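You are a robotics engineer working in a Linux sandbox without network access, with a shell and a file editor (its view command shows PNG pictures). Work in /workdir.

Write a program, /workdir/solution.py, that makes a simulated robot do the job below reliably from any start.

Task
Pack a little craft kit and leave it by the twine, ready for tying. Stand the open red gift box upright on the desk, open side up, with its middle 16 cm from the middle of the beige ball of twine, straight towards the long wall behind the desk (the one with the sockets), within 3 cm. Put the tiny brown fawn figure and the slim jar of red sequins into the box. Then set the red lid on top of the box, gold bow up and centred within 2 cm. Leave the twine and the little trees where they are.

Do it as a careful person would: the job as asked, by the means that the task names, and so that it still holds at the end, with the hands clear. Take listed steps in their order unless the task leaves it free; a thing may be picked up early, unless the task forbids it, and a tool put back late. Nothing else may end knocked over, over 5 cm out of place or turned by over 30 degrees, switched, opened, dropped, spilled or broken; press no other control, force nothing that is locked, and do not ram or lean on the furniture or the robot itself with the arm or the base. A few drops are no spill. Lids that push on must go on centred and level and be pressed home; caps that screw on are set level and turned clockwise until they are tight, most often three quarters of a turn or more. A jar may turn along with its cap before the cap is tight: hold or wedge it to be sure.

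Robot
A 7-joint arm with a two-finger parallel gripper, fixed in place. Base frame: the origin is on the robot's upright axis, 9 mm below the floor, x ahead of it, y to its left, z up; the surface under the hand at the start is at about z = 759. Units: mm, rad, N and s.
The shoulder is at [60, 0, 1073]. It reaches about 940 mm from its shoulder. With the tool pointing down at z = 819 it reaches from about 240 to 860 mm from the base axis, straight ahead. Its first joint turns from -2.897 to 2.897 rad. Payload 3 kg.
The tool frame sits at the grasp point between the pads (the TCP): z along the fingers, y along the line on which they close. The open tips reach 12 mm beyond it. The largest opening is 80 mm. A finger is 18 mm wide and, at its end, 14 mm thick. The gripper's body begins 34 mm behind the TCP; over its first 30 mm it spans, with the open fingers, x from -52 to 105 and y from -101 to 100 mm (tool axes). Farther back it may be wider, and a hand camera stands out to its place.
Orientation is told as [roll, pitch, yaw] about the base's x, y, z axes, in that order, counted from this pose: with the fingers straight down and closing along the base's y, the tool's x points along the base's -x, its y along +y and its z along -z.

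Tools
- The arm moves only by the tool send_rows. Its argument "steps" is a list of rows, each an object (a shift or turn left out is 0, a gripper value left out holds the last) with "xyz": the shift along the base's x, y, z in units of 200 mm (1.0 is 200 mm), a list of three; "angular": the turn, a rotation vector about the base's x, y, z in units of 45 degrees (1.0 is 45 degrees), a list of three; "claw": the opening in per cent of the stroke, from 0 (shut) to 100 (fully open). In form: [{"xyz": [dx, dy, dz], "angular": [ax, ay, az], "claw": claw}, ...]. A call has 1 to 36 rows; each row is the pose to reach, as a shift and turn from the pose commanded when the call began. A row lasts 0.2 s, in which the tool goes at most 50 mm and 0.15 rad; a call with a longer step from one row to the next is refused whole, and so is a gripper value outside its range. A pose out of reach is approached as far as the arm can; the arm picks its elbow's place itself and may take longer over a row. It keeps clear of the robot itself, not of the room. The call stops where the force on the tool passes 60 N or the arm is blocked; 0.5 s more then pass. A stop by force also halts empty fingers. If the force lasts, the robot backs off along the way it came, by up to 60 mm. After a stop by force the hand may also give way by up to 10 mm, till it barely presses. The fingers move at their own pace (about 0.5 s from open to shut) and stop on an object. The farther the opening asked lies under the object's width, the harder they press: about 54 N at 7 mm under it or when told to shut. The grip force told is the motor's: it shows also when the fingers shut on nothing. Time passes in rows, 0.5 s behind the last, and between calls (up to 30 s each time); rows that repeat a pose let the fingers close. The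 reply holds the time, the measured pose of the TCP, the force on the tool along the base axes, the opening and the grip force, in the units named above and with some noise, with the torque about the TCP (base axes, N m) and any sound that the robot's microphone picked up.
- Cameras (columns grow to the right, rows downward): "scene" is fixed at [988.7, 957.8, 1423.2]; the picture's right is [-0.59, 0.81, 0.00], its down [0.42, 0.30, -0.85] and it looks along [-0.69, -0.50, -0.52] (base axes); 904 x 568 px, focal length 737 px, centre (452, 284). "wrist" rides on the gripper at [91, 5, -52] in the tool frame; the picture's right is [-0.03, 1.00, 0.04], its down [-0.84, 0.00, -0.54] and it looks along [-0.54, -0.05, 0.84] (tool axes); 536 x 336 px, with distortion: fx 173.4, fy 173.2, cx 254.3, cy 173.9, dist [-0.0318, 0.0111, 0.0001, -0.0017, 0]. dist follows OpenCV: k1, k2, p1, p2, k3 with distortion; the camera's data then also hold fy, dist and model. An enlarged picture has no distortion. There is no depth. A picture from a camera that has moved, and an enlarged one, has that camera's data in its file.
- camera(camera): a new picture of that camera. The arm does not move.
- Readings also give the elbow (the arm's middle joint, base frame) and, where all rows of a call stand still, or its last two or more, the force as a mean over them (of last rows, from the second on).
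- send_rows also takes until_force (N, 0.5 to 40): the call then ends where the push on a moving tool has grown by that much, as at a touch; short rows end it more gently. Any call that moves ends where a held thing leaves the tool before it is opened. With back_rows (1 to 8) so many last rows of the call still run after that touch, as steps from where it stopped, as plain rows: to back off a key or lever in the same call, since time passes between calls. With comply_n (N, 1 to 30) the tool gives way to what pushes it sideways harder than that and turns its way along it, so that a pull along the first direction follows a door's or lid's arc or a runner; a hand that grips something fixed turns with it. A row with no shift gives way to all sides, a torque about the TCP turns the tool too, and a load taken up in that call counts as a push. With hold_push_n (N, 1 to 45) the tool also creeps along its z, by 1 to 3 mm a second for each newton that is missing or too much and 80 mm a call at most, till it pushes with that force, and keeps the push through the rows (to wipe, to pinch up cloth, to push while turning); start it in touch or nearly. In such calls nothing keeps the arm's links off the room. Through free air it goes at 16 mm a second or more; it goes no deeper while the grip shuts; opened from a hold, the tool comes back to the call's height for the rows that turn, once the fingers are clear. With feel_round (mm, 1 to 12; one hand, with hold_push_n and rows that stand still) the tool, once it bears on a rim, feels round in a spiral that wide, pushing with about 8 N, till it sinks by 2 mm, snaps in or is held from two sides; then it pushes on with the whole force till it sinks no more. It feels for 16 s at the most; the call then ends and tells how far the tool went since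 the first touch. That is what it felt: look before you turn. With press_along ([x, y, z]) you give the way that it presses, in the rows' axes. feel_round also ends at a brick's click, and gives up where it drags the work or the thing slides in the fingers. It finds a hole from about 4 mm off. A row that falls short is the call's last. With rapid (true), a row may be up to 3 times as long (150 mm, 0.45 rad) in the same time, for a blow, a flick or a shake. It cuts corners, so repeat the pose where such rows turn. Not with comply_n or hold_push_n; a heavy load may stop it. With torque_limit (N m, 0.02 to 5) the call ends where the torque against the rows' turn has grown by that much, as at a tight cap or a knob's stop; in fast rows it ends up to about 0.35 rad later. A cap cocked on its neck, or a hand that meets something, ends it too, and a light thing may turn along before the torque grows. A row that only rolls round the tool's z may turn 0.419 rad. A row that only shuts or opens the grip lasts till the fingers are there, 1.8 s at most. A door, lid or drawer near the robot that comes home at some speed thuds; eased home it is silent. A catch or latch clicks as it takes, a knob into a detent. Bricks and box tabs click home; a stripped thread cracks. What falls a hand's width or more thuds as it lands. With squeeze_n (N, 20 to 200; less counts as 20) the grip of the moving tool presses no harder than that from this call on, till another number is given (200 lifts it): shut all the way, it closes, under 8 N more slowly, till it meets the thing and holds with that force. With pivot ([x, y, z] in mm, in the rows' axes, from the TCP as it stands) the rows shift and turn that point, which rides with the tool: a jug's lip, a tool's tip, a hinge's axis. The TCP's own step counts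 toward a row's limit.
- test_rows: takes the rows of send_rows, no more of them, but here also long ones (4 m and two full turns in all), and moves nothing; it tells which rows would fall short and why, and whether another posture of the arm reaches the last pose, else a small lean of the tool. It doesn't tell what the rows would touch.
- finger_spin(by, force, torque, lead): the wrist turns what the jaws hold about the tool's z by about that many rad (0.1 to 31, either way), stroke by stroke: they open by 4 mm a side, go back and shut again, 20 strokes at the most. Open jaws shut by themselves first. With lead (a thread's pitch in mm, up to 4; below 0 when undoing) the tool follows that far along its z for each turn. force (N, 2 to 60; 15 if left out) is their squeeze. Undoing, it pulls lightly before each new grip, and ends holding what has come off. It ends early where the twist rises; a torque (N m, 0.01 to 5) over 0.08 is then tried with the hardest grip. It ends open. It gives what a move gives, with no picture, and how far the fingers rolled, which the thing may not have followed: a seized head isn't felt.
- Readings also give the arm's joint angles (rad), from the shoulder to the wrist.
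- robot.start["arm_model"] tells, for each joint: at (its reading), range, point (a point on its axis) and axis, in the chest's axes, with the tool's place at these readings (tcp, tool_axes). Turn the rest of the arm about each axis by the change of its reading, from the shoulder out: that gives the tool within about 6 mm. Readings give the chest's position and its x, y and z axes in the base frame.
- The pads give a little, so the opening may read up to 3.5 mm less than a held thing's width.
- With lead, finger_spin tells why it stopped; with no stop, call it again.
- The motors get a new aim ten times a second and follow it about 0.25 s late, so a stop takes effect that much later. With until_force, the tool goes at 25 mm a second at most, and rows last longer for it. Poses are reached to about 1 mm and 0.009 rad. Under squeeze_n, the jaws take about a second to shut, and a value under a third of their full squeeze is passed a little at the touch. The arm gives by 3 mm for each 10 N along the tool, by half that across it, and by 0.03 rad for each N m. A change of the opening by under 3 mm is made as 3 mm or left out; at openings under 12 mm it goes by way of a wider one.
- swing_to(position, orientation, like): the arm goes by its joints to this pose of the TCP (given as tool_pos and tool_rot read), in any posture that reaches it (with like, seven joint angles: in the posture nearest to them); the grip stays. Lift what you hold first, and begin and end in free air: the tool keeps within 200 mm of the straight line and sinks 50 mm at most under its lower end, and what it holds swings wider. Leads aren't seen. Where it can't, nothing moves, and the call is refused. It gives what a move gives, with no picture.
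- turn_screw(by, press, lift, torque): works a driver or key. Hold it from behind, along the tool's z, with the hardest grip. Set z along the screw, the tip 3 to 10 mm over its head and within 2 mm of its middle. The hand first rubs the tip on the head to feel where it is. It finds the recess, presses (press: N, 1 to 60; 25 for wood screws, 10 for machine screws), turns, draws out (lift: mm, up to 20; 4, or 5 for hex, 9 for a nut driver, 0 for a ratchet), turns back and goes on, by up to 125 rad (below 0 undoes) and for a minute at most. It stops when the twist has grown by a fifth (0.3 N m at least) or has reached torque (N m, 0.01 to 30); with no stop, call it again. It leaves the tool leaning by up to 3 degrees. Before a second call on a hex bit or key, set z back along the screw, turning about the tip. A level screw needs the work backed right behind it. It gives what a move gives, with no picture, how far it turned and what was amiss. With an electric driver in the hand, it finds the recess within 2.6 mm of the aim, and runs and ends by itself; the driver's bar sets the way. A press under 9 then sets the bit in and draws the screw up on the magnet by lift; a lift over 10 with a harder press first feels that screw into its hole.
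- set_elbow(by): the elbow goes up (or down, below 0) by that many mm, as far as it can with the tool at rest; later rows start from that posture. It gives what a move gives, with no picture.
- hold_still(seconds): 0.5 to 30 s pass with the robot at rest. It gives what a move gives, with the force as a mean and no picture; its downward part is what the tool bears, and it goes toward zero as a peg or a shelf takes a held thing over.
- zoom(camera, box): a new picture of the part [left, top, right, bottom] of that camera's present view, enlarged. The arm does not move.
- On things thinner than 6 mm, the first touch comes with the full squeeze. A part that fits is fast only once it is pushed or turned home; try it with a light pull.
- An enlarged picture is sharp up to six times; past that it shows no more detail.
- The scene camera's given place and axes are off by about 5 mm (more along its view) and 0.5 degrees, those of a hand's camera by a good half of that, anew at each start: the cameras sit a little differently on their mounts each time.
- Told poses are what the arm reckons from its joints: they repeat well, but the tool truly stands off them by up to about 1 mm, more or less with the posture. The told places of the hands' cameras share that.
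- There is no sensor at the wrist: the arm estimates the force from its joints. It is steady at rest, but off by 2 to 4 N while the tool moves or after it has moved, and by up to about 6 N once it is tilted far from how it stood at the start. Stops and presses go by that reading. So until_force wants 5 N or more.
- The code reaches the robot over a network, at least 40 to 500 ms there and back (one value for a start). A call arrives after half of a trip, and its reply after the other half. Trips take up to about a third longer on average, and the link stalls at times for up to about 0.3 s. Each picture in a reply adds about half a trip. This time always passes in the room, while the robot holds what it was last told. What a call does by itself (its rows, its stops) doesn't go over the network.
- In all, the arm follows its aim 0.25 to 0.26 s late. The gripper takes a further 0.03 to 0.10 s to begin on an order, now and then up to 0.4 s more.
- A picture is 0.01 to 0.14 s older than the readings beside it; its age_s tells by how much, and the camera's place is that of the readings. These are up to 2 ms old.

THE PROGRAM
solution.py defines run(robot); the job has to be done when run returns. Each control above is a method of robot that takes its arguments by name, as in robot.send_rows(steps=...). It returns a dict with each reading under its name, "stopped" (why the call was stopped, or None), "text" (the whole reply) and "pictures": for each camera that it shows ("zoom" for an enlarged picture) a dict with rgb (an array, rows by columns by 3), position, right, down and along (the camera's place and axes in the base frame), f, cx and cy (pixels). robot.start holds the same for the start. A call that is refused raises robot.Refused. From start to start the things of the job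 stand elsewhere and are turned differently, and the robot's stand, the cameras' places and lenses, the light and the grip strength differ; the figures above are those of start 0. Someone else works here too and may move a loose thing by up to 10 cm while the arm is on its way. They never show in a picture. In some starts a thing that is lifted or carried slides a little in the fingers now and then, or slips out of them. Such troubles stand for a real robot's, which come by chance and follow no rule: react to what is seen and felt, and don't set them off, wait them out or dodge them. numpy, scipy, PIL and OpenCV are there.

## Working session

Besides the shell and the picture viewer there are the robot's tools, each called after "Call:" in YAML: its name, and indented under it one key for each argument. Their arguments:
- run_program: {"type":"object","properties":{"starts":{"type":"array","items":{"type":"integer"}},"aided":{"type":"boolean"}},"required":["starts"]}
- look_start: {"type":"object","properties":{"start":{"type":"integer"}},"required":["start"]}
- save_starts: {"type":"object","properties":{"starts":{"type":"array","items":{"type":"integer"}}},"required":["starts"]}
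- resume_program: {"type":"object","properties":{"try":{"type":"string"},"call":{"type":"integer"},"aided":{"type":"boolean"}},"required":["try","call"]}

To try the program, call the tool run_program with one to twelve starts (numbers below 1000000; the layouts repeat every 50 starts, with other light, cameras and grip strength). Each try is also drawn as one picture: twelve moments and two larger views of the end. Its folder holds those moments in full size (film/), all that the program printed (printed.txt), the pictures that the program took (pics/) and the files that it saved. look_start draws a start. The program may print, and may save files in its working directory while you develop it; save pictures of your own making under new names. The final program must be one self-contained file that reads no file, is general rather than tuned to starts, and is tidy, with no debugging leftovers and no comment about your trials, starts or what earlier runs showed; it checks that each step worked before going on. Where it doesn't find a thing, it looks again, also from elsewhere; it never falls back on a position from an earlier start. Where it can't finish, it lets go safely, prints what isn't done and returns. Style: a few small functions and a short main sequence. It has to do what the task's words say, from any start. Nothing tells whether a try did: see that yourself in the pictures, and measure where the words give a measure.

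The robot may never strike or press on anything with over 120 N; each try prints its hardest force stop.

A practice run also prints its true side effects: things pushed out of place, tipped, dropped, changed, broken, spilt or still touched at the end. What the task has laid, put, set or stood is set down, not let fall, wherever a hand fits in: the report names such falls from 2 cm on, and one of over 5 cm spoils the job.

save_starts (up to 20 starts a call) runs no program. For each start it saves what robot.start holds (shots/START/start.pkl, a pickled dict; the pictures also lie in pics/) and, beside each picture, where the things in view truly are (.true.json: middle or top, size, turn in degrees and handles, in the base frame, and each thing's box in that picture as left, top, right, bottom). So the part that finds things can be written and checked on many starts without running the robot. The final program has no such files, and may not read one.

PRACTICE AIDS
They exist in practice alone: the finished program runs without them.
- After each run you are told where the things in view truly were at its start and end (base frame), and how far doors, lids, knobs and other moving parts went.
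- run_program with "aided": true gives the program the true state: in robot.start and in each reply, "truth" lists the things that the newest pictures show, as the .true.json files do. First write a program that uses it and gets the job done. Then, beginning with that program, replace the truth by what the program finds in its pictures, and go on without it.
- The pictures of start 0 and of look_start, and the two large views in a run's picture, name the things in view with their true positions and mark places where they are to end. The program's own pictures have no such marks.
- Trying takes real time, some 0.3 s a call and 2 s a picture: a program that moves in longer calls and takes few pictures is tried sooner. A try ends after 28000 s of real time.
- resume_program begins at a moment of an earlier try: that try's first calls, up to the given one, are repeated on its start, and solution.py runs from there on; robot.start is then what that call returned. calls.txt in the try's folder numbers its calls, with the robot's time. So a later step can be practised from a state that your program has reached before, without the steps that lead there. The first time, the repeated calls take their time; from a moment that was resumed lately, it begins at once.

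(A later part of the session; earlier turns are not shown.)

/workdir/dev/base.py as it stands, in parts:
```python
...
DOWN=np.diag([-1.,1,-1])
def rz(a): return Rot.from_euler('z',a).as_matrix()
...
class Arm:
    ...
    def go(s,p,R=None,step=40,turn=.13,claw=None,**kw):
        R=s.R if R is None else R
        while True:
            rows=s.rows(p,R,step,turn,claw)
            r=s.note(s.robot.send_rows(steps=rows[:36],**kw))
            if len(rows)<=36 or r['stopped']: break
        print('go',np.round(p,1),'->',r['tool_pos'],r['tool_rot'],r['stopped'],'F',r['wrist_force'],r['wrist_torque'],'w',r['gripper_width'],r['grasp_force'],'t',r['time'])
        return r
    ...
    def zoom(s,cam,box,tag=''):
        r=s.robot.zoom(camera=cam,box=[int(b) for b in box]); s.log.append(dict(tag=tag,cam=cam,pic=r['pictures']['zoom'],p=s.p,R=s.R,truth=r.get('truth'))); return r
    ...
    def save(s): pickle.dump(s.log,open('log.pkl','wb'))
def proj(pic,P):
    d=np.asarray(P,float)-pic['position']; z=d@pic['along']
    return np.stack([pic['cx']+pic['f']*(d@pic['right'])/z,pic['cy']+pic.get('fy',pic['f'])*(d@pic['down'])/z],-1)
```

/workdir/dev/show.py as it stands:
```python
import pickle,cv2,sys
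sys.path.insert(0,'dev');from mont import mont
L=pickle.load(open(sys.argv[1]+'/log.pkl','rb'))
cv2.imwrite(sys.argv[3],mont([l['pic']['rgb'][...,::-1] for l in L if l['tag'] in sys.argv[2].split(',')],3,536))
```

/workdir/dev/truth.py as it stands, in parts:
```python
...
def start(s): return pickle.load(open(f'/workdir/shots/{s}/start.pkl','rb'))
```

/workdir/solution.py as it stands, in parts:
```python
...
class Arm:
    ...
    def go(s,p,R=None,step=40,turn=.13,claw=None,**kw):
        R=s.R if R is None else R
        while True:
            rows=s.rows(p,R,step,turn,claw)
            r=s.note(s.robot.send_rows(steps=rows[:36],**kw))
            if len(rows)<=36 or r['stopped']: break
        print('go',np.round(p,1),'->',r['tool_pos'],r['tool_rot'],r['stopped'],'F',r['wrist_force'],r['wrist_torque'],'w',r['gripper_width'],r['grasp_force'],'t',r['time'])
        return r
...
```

Call:
resume_program:
  try: "004_start0"
  call: 29
  aided: true

```text
start 0: the program ran to its end; ended at 86 s after 38 calls; force stops 0; side effects: none; picture: runs/005_start0/film.png
truly, at the start (base frame, mm): gift box middle [376.0, 376.0, 807.0], turned -132.0 degrees; craft desk top [803.0, 998.0, 759.0], turned 38.0 degrees; fawn figurine middle [98.0, 830.0, 773.0], turned 177.0 degrees; sequin jar middle [230.0, 869.0, 797.0], turned 49.0 degrees; box lid middle [672.0, 264.0, 785.0], turned 156.0 degrees; ball of twine middle [550.0, 394.0, 794.0], turned 38.0 degrees
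truly, at the end (base frame, mm): gift box middle [451.0, 521.0, 807.0], turned -143.0 degrees; craft desk top [803.0, 998.0, 759.0], turned 38.0 degrees; fawn figurine middle [98.0, 830.0, 773.0], turned 177.0 degrees; sequin jar middle [230.0, 869.0, 797.0], turned 49.0 degrees; box lid middle [451.0, 522.0, 856.0], turned -143.0 degrees; pine pick middle [415.0, 640.0, 776.0], turned 49.0 degrees; ball of twine middle [550.0, 394.0, 794.0], turned 38.0 degrees; pine pick middle [355.0, 618.0, 775.0], turned 38.0 degrees; white pom-pom middle [278.0, 529.0, 764.0], turned 38.0 degrees; pine pick middle [395.0, 698.0, 777.0], turned 38.0 degrees; white pom-pom middle [272.0, 521.0, 764.0], turned 38.0 degrees; pine pick middle [313.0, 646.0, 777.0], turned 38.0 degrees; white pom-pom middle [269.0, 533.0, 763.0], turned 38.0 degrees; white pom-pom middle [266.0, 514.0, 764.0], turned 38.0 degrees; pine pick middle [340.0, 678.0, 776.0], turned 38.0 degrees; white pom-pom middle [264.0, 526.0, 763.0], turned 38.0 degrees
 w 17.6 26.8 t 65.2
go [446.7 526.5 909. ] -> [446.7, 526.8, 909.2] [-0.003, -0.002, 0.772] None F [-0.4, 1.0, -0.5] [-0.14, -0.05, -0.01] w 17.6 27.4 t 66.1
go [446.7 526.8 859.2] -> [445.7, 527.1, 894.7] [-0.009, -0.002, 0.772] stopped in row 8: the force on the tool changed by as much as was asked; the commanded pose now lies on the row's line, as far along as the tool got F [-0.2, 0.3, 1.6] [-0.43, -0.13, 0.24] w 17.6 27.7 t 68.3
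[('gift box', [451.0, 521.0, 807.0], -143.0, 0, [759.0, 856.0]), ('box lid', [446.0, 526.0, 879.0], -143.0, 3, [849.0, 908.0])]
go [445.7 527.1 909. ] -> [445.9, 526.5, 908.7] [-0.005, -0.002, 0.771] None F [-0.8, 0.5, -0.2] [-0.17, -0.15, -0.07] w 17.6 27.2 t 69.6
go [451. 521. 909.] -> [451.0, 521.3, 908.8] [0.004, 0.005, 0.815] None F [-1.9, 0.3, -1.5] [-0.2, -0.3, -0.01] w 17.6 27.2 t 70.4
go [451.  521.3 858.8] -> [451.6, 521.6, 897.2] [0.007, 0.003, 0.812] stopped in row 7: the force on the tool changed by as much as was asked; the commanded pose now lies on the row's line, as far along as the tool got F [-0.5, 1.0, 0.3] [-0.14, 0.02, 0.16] w 17.6 26.6 t 72.4
[('gift box', [451.0, 521.0, 807.0], -143.0, 0, [759.0, 856.0]), ('box lid', [451.0, 521.0, 882.0], -141.0, 0, [856.0, 908.0])]
go [451.6 521.6 909. ] -> [451.5, 521.5, 909.4] [0.007, 0.002, 0.813] None F [-0.6, 1.0, -0.6] [-0.15, -0.14, -0.04] w 17.6 26.5 t 73.7
go [451. 521. 909.] -> [451.0, 520.4, 908.1] [-0.007, 0.005, 0.778] None F [0.2, 1.8, -0.6] [-0.31, 0.02, 0.12] w 17.6 25.9 t 74.5
go [451.  520.4 858.1] -> [451.4, 520.9, 871.0] [-0.003, 0.002, 0.779] stopped in row 16: the force on the tool changed by as much as was asked; the commanded pose now lies on the row's line, as far along as the tool got F [-0.7, 0.0, 0.6] [0.0, -0.09, 0.01] w 17.6 27.8 t 78.3
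[('gift box', [451.0, 521.0, 807.0], -143.0, 0, [759.0, 856.0]), ('box lid', [451.0, 521.0, 856.0], -143.0, 0, [830.0, 882.0])]
go [451.4 520.9 909. ] -> [450.2, 520.2, 908.4] [-0.003, 0.002, 0.779] None F [-1.6, 0.2, -0.6] [-0.1, -0.2, 0.03] w 17.6 27.2 t 80.0
go [451.4 520.9 871. ] -> [452.3, 521.2, 871.3] [-0.003, 0.002, 0.779] None F [-1.1, -0.7, -0.9] [-0.05, -0.15, 0.11] w 17.6 27.2 t 83.2
grip 39.6 0.0 [-1.0, -0.8, -0.8] [-0.03, -0.11, 0.1]
go [452.2 521.1 951.1] -> [451.8, 521.0, 950.8] [-0.004, 0.002, 0.78] None F [-0.9, 0.0, -1.9] [-0.19, -0.06, -0.05] w 39.6 0.1 t 85.7
[('gift box', [451.0, 521.0, 807.0], -143.0, 0, [759.0, 856.0]), ('box lid', [451.0, 522.0, 856.0], -143.0, 0, [830.0, 882.0])]
```

```bash
cd /workdir; R=$(ls -d runs/*|tail -1); cat $R/printed.txt | sed 's/stopped in row.*tool got/STOP/' | cut -c1-200 | grep -v "None F"; python3 dev/show.py $R s,l /tmp/b.png
```

```text
go [672 264 789] -> [672.8, 264.2, 800.4] [-0.001, -0.007, -0.307] STOP F [-0.8, -0.4, 0.0] [-0.16, 0.02, 0.15] w 40.0 0.1 t 41.5
grip 17.6 26.4 [-0.5, 0.7, -1.2] [-0.2, 0.01, 0.12]
[('gift box', [451.0, 521.0, 807.0], -142.0, 0, [759.0, 856.0]), ('box lid', [673.0, 264.0, 785.0], 155.0, 0, [759.0, 811.0])]
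[('gift box', [451.0, 521.0, 807.0], -142.0, 0, [759.0, 856.0]), ('box lid', [672.0, 264.0, 915.0], 155.0, 0, [889.0, 941.0])]
go [451.5 521.4 859.1] -> [451.6, 521.3, 871.8] [-0.002, 0.002, 0.77] STOP F [-1.5, -0.3, -0.6] [-0.1, -0.1, 0.12] w 17.6 27.5 t 53.5
[('gift box', [451.0, 521.0, 807.0], -142.0, 0, [759.0, 856.0]), ('box lid', [451.0, 521.0, 856.0], -143.0, 0, [830.0, 882.0])]
go [452.4 523.2 859. ] -> [452.9, 522.4, 880.4] [-0.002, 0.003, 0.778] STOP F [-1.2, -0.4, -0.9] [-0.05, -0.16, 0.18] w 17.6 27.0 t 59.1
[('gift box', [450.0, 520.0, 807.0], -143.0, 0, [759.0, 856.0]), ('box lid', [452.0, 522.0, 864.0], -143.0, 6, [831.0, 898.0])]
go [454.5 523.8 859.1] -> [455.0, 524.4, 889.5] [0.005, -0.004, 0.771] STOP F [-1.3, -0.3, -1.3] [0.07, -0.13, 0.02] w 17.6 26.8 t 64.0
[('gift box', [450.0, 520.0, 807.0], -143.0, 0, [759.0, 856.0]), ('box lid', [454.0, 523.0, 873.0], -143.0, 7, [838.0, 909.0])]
go [446.7 526.8 859.2] -> [445.7, 527.1, 894.7] [-0.009, -0.002, 0.772] STOP F [-0.2, 0.3, 1.6] [-0.43, -0.13, 0.24] w 17.6 27.7 t 68.3
[('gift box', [451.0, 521.0, 807.0], -143.0, 0, [759.0, 856.0]), ('box lid', [446.0, 526.0, 879.0], -143.0, 3, [849.0, 908.0])]
go [451.  521.3 858.8] -> [451.6, 521.6, 897.2] [0.007, 0.003, 0.812] STOP F [-0.5, 1.0, 0.3] [-0.14, 0.02, 0.16] w 17.6 26.6 t 72.4
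[('gift box', [451.0, 521.0, 807.0], -143.0, 0, [759.0, 856.0]), ('box lid', [451.0, 521.0, 882.0], -141.0, 0, [856.0, 908.0])]
go [451.  520.4 858.1] -> [451.4, 520.9, 871.0] [-0.003, 0.002, 0.779] STOP F [-0.7, 0.0, 0.6] [0.0, -0.09, 0.01] w 17.6 27.8 t 78.3
[('gift box', [451.0, 521.0, 807.0], -143.0, 0, [759.0, 856.0]), ('box lid', [451.0, 521.0, 856.0], -143.0, 0, [830.0, 882.0])]
grip 39.6 0.0 [-1.0, -0.8, -0.8] [-0.03, -0.11, 0.1]
[('gift box', [451.0, 521.0, 807.0], -143.0, 0, [759.0, 856.0]), ('box lid', [451.0, 522.0, 856.0], -143.0, 0, [830.0, 882.0])]
```

View /tmp/b.png

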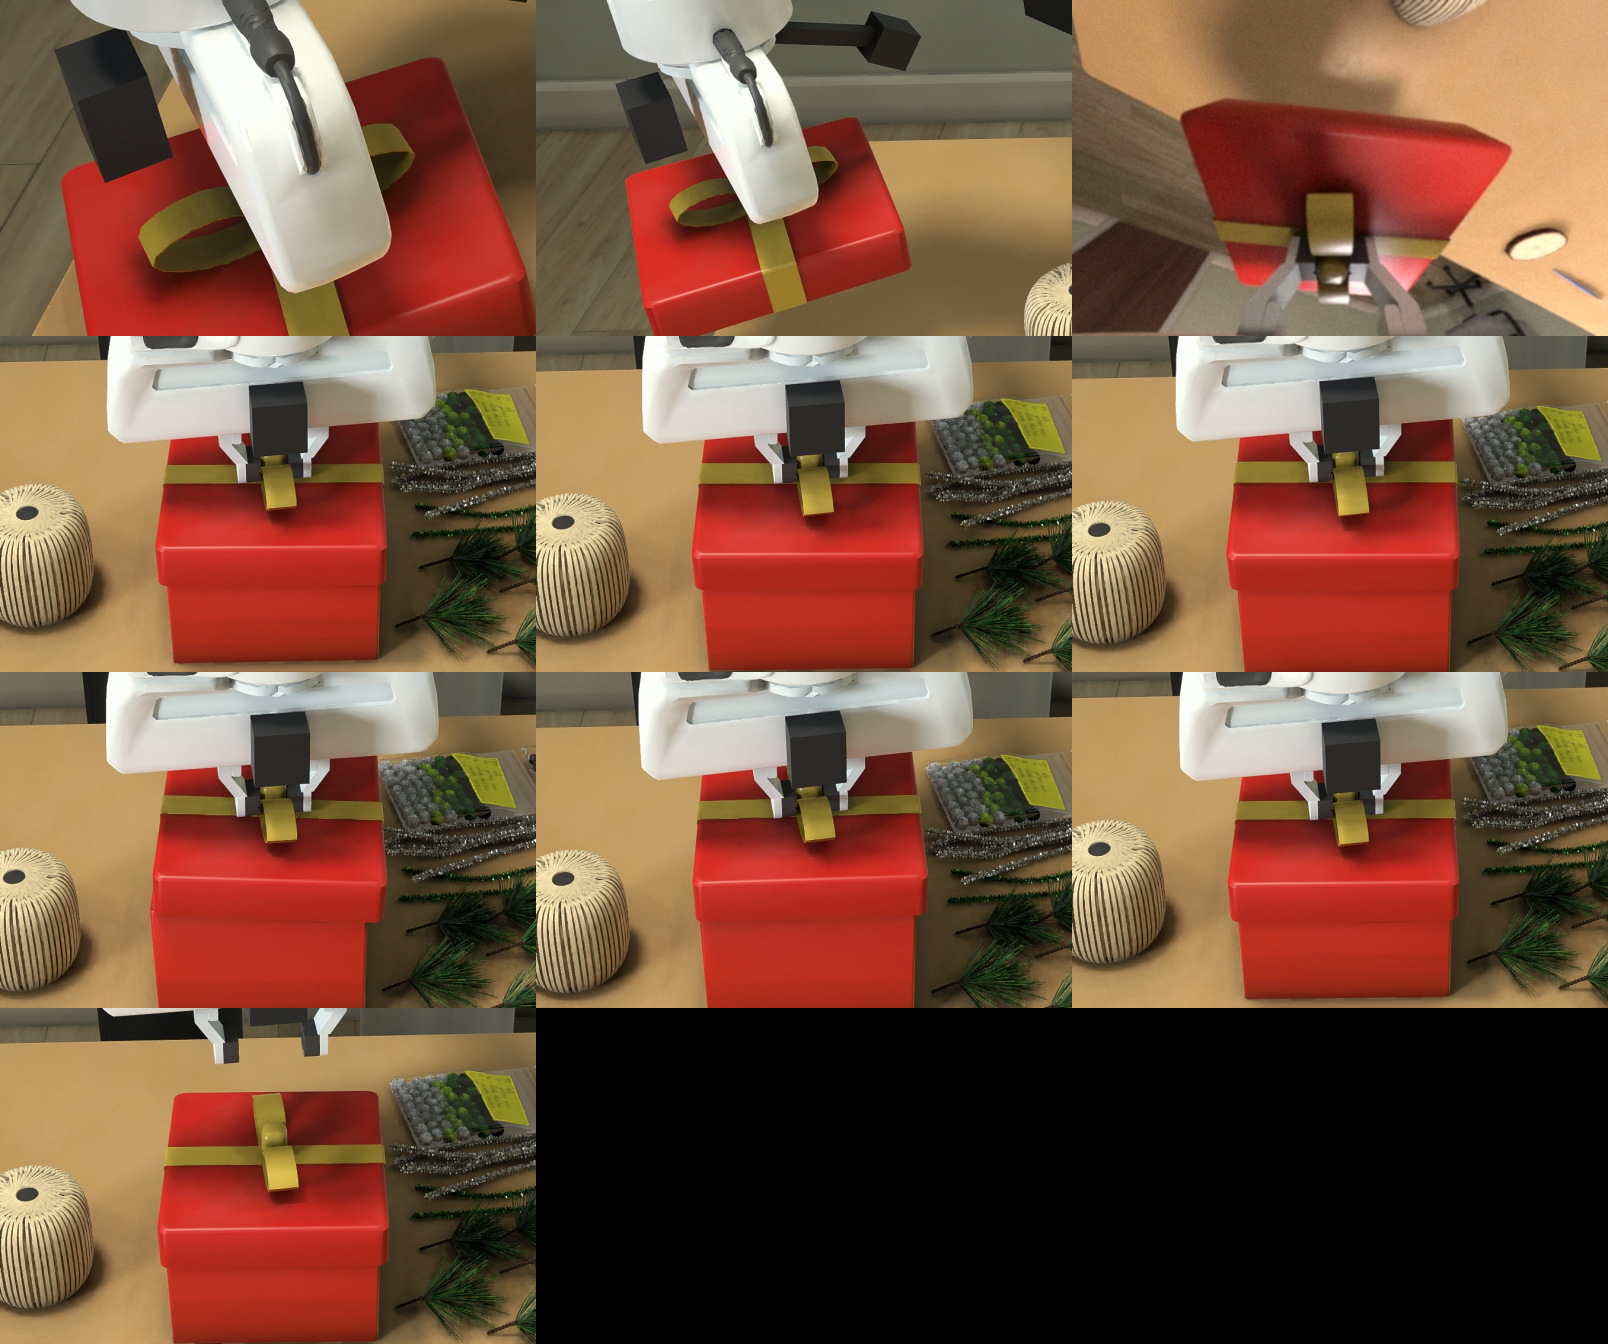

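```bash
cd /workdir; cat >> dev/base.py <<'E'
def wrap(a,m=2*np.pi): return (a+m/2)%m-m/2
def azim(p): return np.arctan2(p[1],p[0]-60)
def orient(yaw,lean=0,to=0): return Rot.from_rotvec(lean*np.array([np.sin(to),-np.cos(to),0])).as_matrix()@rz(yaw)@DOWN
def split(p,R):
    z=R[:,2]; ax=np.cross([0,0,-1],z); n=np.linalg.norm(ax); v=ax/max(n,1e-9)*np.arctan2(n,-z[2])
    F=Rot.from_rotvec(-v).as_matrix()@R@DOWN; mid=azim(p)+np.pi/4
    return np.r_[p,v,mid+wrap(np.arctan2(F[1,0],F[0,0])-mid)]
def _rows(s,p,R=None,step=40,turn=.13,claw=None):
    R=s.R if R is None else R
    a,b=split(s.p,s.R),split(np.array(p,float),R); d=b-a
    n=int(max(1,np.ceil(np.linalg.norm(d[:3])/step),np.ceil((np.linalg.norm(d[3:6])+abs(d[6]))/turn)))
    rows=[]
    for k in range(1,n+1):
        q=a+d*k/n; M=Rot.from_rotvec(q[3:6]).as_matrix()@rz(q[6])@DOWN
        rows.append(dict(xyz=((q[:3]-s.p)/200).tolist(),angular=(Rot.from_matrix(M@s.R.T).as_rotvec()/(np.pi/4)).tolist()))
        if claw is not None: rows[-1]['claw']=claw
    return rows
Arm.rows=_rows
def look(a,P,half,tag):
    c=dict(a.w0)
    for k in('right','down','along'): c[k]=a.R@a.R0.T@c[k]
    c['position']=a.p+a.R@a.R0.T@(c['position']-a.p0)
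    u=np.clip(proj(c,P),[10,10],[526,326]); h=half*c['f']/((np.array(P)-c['position'])@c['along'])
    return a.zoom('wrist',[max(0,u[0]-1.6*h),max(0,u[1]-h),min(536,u[0]+1.6*h),min(336,u[1]+h)],tag)
E
cat dev/base.py > solution.py; cat >> solution.py <<'E'
def run(robot):
    a=Arm(robot); a.w0=robot.start['pictures']['wrist'];a.R0=a.R;a.p0=a.p
    eye=a.R0.T@(a.w0['position']-a.p0)
    T={}
    def up(r): T.update({t['name']:t for t in r['truth']})
    up(robot.start); C=lambda n:np.array(T[n]['centre'])
    full=lambda tag: up(a.zoom('wrist',[0,0,536,336],tag))
    az=azim(C('gift box'))
    for d,y in((-.4,0),(.1,0),(.55,0),(.3,1.5),(.3,2.9)):
        a.go([60+(400 if y==0 else 520)*np.cos(az+d),(400 if y==0 else 520)*np.sin(az+d),1220 if y==0 else 1100],orient(az+d+y,.4*(y>2),az+d)); full('survey')
    dy=np.radians(T['craft desk']['yaw']); z0=T['craft desk']['top'][2]
    D=lambda x,y,z: rz(dy)@[x,y,z]+T['craft desk']['top']
    for k,(x,y,z) in enumerate([(-480,60,260),(-590,260,250),(-690,290,260),(-790,290,260),(-790,100,260),(-640,100,260)]):
        e=D(x,y,z); R=orient(azim(e)+2.9,.55,azim(e))
        a.go(e-R@eye,R); full('corner'); up(look(a,e-[0,0,z],125,'tile'))
        if k in(1,2,3,5) and 'fawn figurine' in T: up(look(a,C('fawn figurine'),40,'fawn'))
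        if k in(0,1,2): up(look(a,C('sequin jar'),60,'jar'))
    for n,tag,h in(('gift box','box',110),('ball of twine','twine',70),('box lid','lid',115)):
        if n not in T: print('no',n); continue
        c=C(n); az=azim(c)
        for s in(1,-1):
            a.go(np.r_[c[:2],z0+250]+rz(az)@[-10,s*60,0],orient(az)); up(look(a,C(n),h,tag))
    a.log.append(dict(tag='T',T=T)); a.save()
E
cp solution.py dev/collect.py
```

```text
(no output)
```

Call:
run_program:
  starts: [1,3]
  aided: true

```text
start 1: the program ran to its end; ended at 56 s after 47 calls; force stops 0; side effects: none; picture: runs/006_start1/film.png
truly, at the start (base frame, mm): gift box middle [429.0, 19.0, 797.0], turned 10.0 degrees; craft desk top [1164.0, 323.0, 749.0], turned 4.0 degrees; fawn figurine middle [351.0, 530.0, 762.0], turned -151.0 degrees; sequin jar middle [619.0, 532.0, 787.0], turned 18.0 degrees; box lid middle [616.0, -222.0, 775.0], turned 99.0 degrees; tall green bottle-brush tree middle [399.0, 489.0, 797.0], turned 4.0 degrees; leaning frosted bottle-brush tree middle [448.0, 508.0, 795.0], turned 4.0 degrees; wired craft berry middle [382.0, 363.0, 754.0], turned 12.0 degrees; berry zip bag middle [395.0, 375.0, 752.0]; wired craft berry middle [393.0, 367.0, 753.0], turned -117.0 degrees; wired craft berry middle [401.0, 366.0, 754.0], turned -155.0 degrees; wired craft berry middle [398.0, 353.0, 754.0], turned -152.0 degrees; wired craft berry middle [391.0, 349.0, 753.0], turned 78.0 degrees; frosted bottle-brush tree middle [494.0, 523.0, 796.0], turned 4.0 degrees; wired craft berry middle [410.0, 353.0, 754.0], turned -155.0 degrees; wired craft berry middle [424.0, 357.0, 754.0], turned 84.0 degrees
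truly, at the end (base frame, mm): gift box middle [429.0, 19.0, 797.0], turned 10.0 degrees; fawn figurine middle [351.0, 530.0, 762.0], turned -151.0 degrees; sequin jar middle [619.0, 532.0, 787.0], turned 18.0 degrees; box lid middle [616.0, -222.0, 775.0], turned 99.0 degrees; ball of twine middle [650.0, -35.0, 786.0], turned 4.0 degrees
go [ 435.9 -136.6 1220. ] -> [435.0, -137.1, 1220.2] [0.0, -0.002, -0.347] None F [0.1, 1.4, -0.2] [-0.23, -0.01, -0.1] w 80.0 0.1 t 3.8
go [ 455.4   60.3 1220. ] -> [456.3, 61.1, 1219.9] [0.0, -0.002, 0.15] None F [-0.2, -1.1, -0.5] [0.11, -0.16, -0.04] w 80.0 0.0 t 6.1
go [ 389.8  226.3 1220. ] -> [390.6, 225.4, 1219.8] [0.002, 0.0, 0.599] None F [1.2, -0.4, -0.3] [-0.01, 0.1, -0.07] w 80.0 0.1 t 9.2
go [ 548.2  179.  1100. ] -> [547.4, 180.0, 1099.2] [-0.002, 0.007, 1.853] None F [2.1, -0.1, 1.8] [0.07, 0.2, 0.02] w 80.0 0.0 t 13.3
go [ 548.2  179.  1100. ] -> [548.1, 178.2, 1100.3] [-0.099, 0.386, -3.047] None F [0.6, -1.2, -0.8] [0.11, 0.08, -0.07] w 80.0 0.0 t 17.4
go [632.  342.1 921.7] -> [631.8, 342.5, 921.5] [-0.145, 0.532, -2.913] None F [0.1, -1.1, 0.4] [0.02, 0.02, -0.08] w 80.0 0.0 t 20.7
go [513.  519.1 911.7] -> [512.9, 519.4, 912.0] [-0.143, 0.529, -2.597] None F [-0.2, -1.3, 0.3] [0.08, -0.19, -0.08] w 80.0 0.1 t 24.0
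go [414.4 536.4 921.7] -> [414.0, 535.5, 922.4] [-0.145, 0.536, -2.459] None F [2.5, -0.3, 1.0] [0.1, 0.19, -0.03] w 80.0 0.0 t 27.3
go [318.4 524.6 921.7] -> [318.3, 524.5, 921.3] [-0.15, 0.531, -2.344] None F [2.6, -0.8, 1.5] [0.18, 0.08, 0.11] w 80.0 0.0 t 30.7
go [325.7 343.6 921.7] -> [325.3, 343.6, 920.9] [-0.154, 0.534, -2.555] None F [1.4, 0.8, -0.4] [-0.12, 0.13, -0.02] w 80.0 0.1 t 34.1
go [471.7 362.3 921.7] -> [473.1, 362.9, 922.7] [-0.145, 0.527, -2.73] None F [0.0, -0.9, 0.1] [-0.04, -0.16, -0.12] w 80.0 0.0 t 36.7
go [415.9  78.4 999. ] -> [415.6, 78.2, 998.9] [0.005, 0.005, 0.052] None F [0.1, 0.2, 0.3] [0.01, -0.07, -0.07] w 80.0 0.1 t 45.3
go [422.1 -41.4 999. ] -> [422.3, -41.2, 998.6] [0.002, -0.005, 0.055] None F [0.0, 1.0, -0.6] [-0.07, 0.05, -0.03] w 80.0 0.0 t 47.3
go [643.6  25.5 999. ] -> [643.9, 26.8, 999.0] [0.0, 0.009, -0.063] None F [-0.7, -0.3, 1.3] [-0.11, -0.04, -0.1] w 80.0 0.2 t 49.9
go [636.5 -94.3 999. ] -> [636.1, -95.6, 999.5] [0.0, -0.008, -0.059] None F [1.2, 0.7, -0.2] [-0.05, 0.15, -0.22] w 80.0 0.0 t 51.9
go [ 629.  -162.6  999. ] -> [629.1, -162.4, 998.4] [-0.002, 0.002, -0.38] None F [1.1, 0.4, 0.3] [-0.12, 0.08, -0.05] w 80.0 0.0 t 53.7
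go [ 584.5 -274.   999. ] -> [584.2, -273.8, 999.2] [0.0, 0.002, -0.377] None F [1.0, 0.4, 0.2] [0.09, 0.1, -0.16] w 80.0 0.1 t 55.8

start 3: the program ran to its end; ended at 42 s after 47 calls; force stops 0; side effects: none; picture: runs/006_start3/film.png
truly, at the start (base frame, mm): gift box middle [499.0, 50.0, 800.0], turned -87.0 degrees; fawn figurine middle [348.0, 546.0, 766.0], turned 11.0 degrees; sequin jar middle [625.0, 571.0, 790.0], turned 14.0 degrees; box lid middle [529.0, -175.0, 778.0], turned -51.0 degrees
truly, at the end (base frame, mm): gift box middle [499.0, 50.0, 800.0], turned -87.0 degrees; craft desk top [1166.0, 332.0, 752.0], turned 1.0 degrees; sequin jar middle [625.0, 571.0, 790.0], turned 14.0 degrees; box lid middle [529.0, -175.0, 778.0], turned -51.0 degrees; ball of twine middle [711.0, 5.0, 789.0], turned 1.0 degrees
go [ 443.7 -113.1 1220. ] -> [443.7, -112.4, 1220.2] [-0.003, 0.0, -0.29] None F [-0.4, -0.6, 0.4] [0.29, -0.03, 0.08] w 79.9 0.1 t 1.4
go [ 450.9   84.7 1220. ] -> [450.8, 84.2, 1219.7] [-0.002, 0.002, 0.218] None F [-1.0, -1.2, -0.6] [0.25, -0.11, -0.01] w 79.9 0.1 t 3.1
go [ 375.2  246.3 1220. ] -> [375.0, 246.3, 1220.1] [0.003, -0.005, 0.661] None F [-0.5, 0.3, 0.6] [0.01, -0.02, 0.01] w 79.9 0.0 t 5.0
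go [ 536.2  208.9 1100. ] -> [536.6, 208.5, 1099.9] [0.0, 0.003, 1.918] None F [-1.1, 0.5, -0.2] [-0.15, -0.05, 0.1] w 79.9 0.0 t 7.9
go [ 536.2  208.9 1100. ] -> [535.8, 209.6, 1100.0] [-0.103, 0.387, -2.99] None F [-0.5, -0.1, 0.0] [0.22, 0.04, -0.13] w 79.9 0.1 t 11.5
go [631.4 380.1 920.6] -> [632.3, 378.4, 920.5] [-0.138, 0.532, -2.88] None F [-0.6, -0.8, -0.1] [0.31, -0.01, -0.08] w 79.9 0.0 t 13.6
go [521.4 562.5 910.6] -> [521.3, 563.6, 910.9] [-0.152, 0.531, -2.572] None F [-0.3, -0.7, -0.7] [0.13, 0.02, 0.03] w 79.9 0.0 t 16.6
go [423.7 584.5 920.6] -> [423.6, 584.2, 921.5] [-0.139, 0.536, -2.442] None F [0.1, 0.8, 0.3] [0.02, -0.04, -0.22] w 79.9 0.0 t 18.5
go [327.1 577.3 920.6] -> [327.3, 577.2, 920.0] [-0.145, 0.534, -2.327] None F [0.3, -0.1, -1.5] [0.24, 0.02, -0.06] w 79.9 0.1 t 20.2
go [325.8 395.3 920.6] -> [325.9, 395.4, 920.7] [-0.148, 0.529, -2.489] None F [0.0, -0.2, -0.5] [0.09, -0.02, -0.04] w 79.9 0.1 t 23.3
go [472.3 407.5 920.6] -> [472.1, 408.0, 920.0] [-0.154, 0.531, -2.697] None F [-1.0, -0.3, 0.0] [0.09, 0.04, -0.2] w 79.9 0.0 t 25.2
go [ 482.3  108.5 1002. ] -> [482.2, 108.9, 1002.2] [0.004, 0.0, 0.119] None F [0.9, -0.3, -0.6] [0.18, 0.1, 0.05] w 79.9 0.0 t 32.6
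go [ 495.9  -10.7 1002. ] -> [495.2, -11.4, 1001.3] [-0.002, 0.0, 0.112] None F [-0.2, -0.4, 0.1] [0.17, 0.08, -0.13] w 79.9 0.1 t 34.2
go [ 700.5   64.9 1002. ] -> [701.4, 64.6, 1003.6] [0.0, -0.001, 0.009] None F [0.0, -0.6, -0.3] [0.18, -0.07, -0.07] w 79.9 0.1 t 36.9
go [ 701.5  -55.1 1002. ] -> [700.9, -54.9, 1001.5] [0.002, -0.001, 0.01] None F [0.0, 0.2, 0.1] [0.06, 0.09, -0.06] w 79.9 0.0 t 38.2
go [ 540.6 -115.3 1002. ] -> [540.0, -115.2, 1001.4] [0.0, 0.003, -0.361] None F [-0.3, 0.0, 0.3] [0.13, 0.11, 0.02] w 79.9 0.1 t 39.9
go [ 498.7 -227.7 1002. ] -> [499.4, -228.0, 1002.8] [0.002, 0.003, -0.361] None F [-0.6, -0.4, 0.0] [0.17, -0.08, -0.02] w 79.9 0.0 t 41.4
```

```bash
cd /workdir; R=$(ls -d runs/*|tail -1); cat $R/printed.txt | cut -c1-100;  python3 dev/show.py $R survey,corner,box,lid /tmp/b.png
```

```text
go [ 443.7 -113.1 1220. ] -> [443.7, -112.4, 1220.2] [-0.003, 0.0, -0.29] None F [-0.4, -0.6, 0.4] [
go [ 450.9   84.7 1220. ] -> [450.8, 84.2, 1219.7] [-0.002, 0.002, 0.218] None F [-1.0, -1.2, -0.6] 
go [ 375.2  246.3 1220. ] -> [375.0, 246.3, 1220.1] [0.003, -0.005, 0.661] None F [-0.5, 0.3, 0.6] [
go [ 536.2  208.9 1100. ] -> [536.6, 208.5, 1099.9] [0.0, 0.003, 1.918] None F [-1.1, 0.5, -0.2] [-0
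go [ 536.2  208.9 1100. ] -> [535.8, 209.6, 1100.0] [-0.103, 0.387, -2.99] None F [-0.5, -0.1, 0.0] 
go [631.4 380.1 920.6] -> [632.3, 378.4, 920.5] [-0.138, 0.532, -2.88] None F [-0.6, -0.8, -0.1] [0.
go [521.4 562.5 910.6] -> [521.3, 563.6, 910.9] [-0.152, 0.531, -2.572] None F [-0.3, -0.7, -0.7] [0
go [423.7 584.5 920.6] -> [423.6, 584.2, 921.5] [-0.139, 0.536, -2.442] None F [0.1, 0.8, 0.3] [0.02
go [327.1 577.3 920.6] -> [327.3, 577.2, 920.0] [-0.145, 0.534, -2.327] None F [0.3, -0.1, -1.5] [0.
go [325.8 395.3 920.6] -> [325.9, 395.4, 920.7] [-0.148, 0.529, -2.489] None F [0.0, -0.2, -0.5] [0.
go [472.3 407.5 920.6] -> [472.1, 408.0, 920.0] [-0.154, 0.531, -2.697] None F [-1.0, -0.3, 0.0] [0.
go [ 482.3  108.5 1002. ] -> [482.2, 108.9, 1002.2] [0.004, 0.0, 0.119] None F [0.9, -0.3, -0.6] [0.
go [ 495.9  -10.7 1002. ] -> [495.2, -11.4, 1001.3] [-0.002, 0.0, 0.112] None F [-0.2, -0.4, 0.1] [0
go [ 700.5   64.9 1002. ] -> [701.4, 64.6, 1003.6] [0.0, -0.001, 0.009] None F [0.0, -0.6, -0.3] [0.
go [ 701.5  -55.1 1002. ] -> [700.9, -54.9, 1001.5] [0.002, -0.001, 0.01] None F [0.0, 0.2, 0.1] [0.
go [ 540.6 -115.3 1002. ] -> [540.0, -115.2, 1001.4] [0.0, 0.003, -0.361] None F [-0.3, 0.0, 0.3] [0
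go [ 498.7 -227.7 1002. ] -> [499.4, -228.0, 1002.8] [0.002, 0.003, -0.361] None F [-0.6, -0.4, 0.0]
```

View /tmp/b.png

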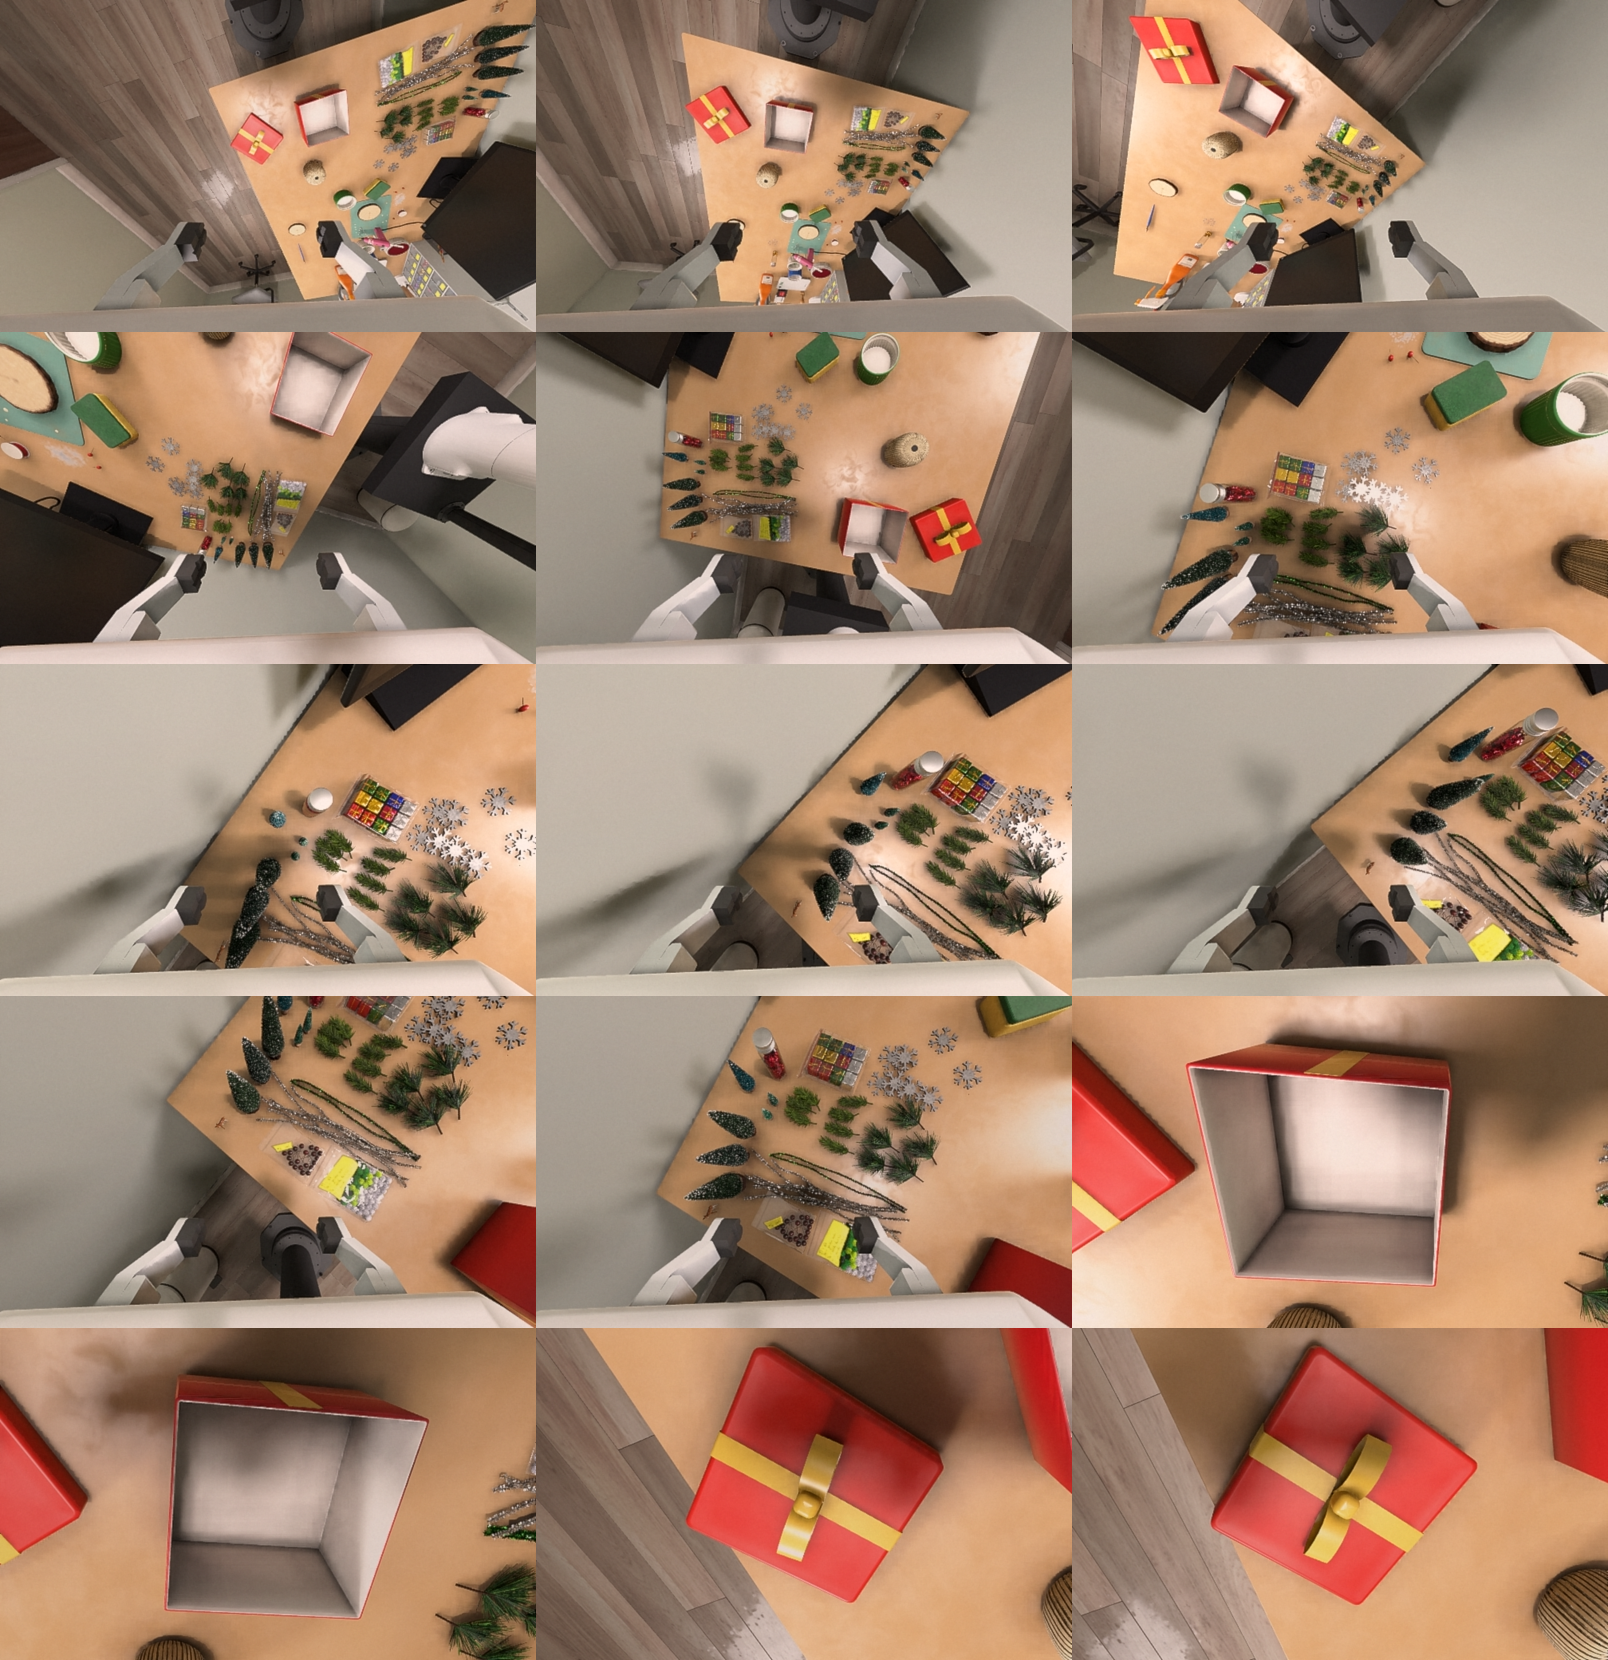

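```bash
cd /workdir; sed -i "s/^        print('go',/        if r['stopped'] or np.linalg.norm(s.p-p)>4: print('go',/" solution.py; cp solution.py dev/collect.py
```

```text
(no output)
```

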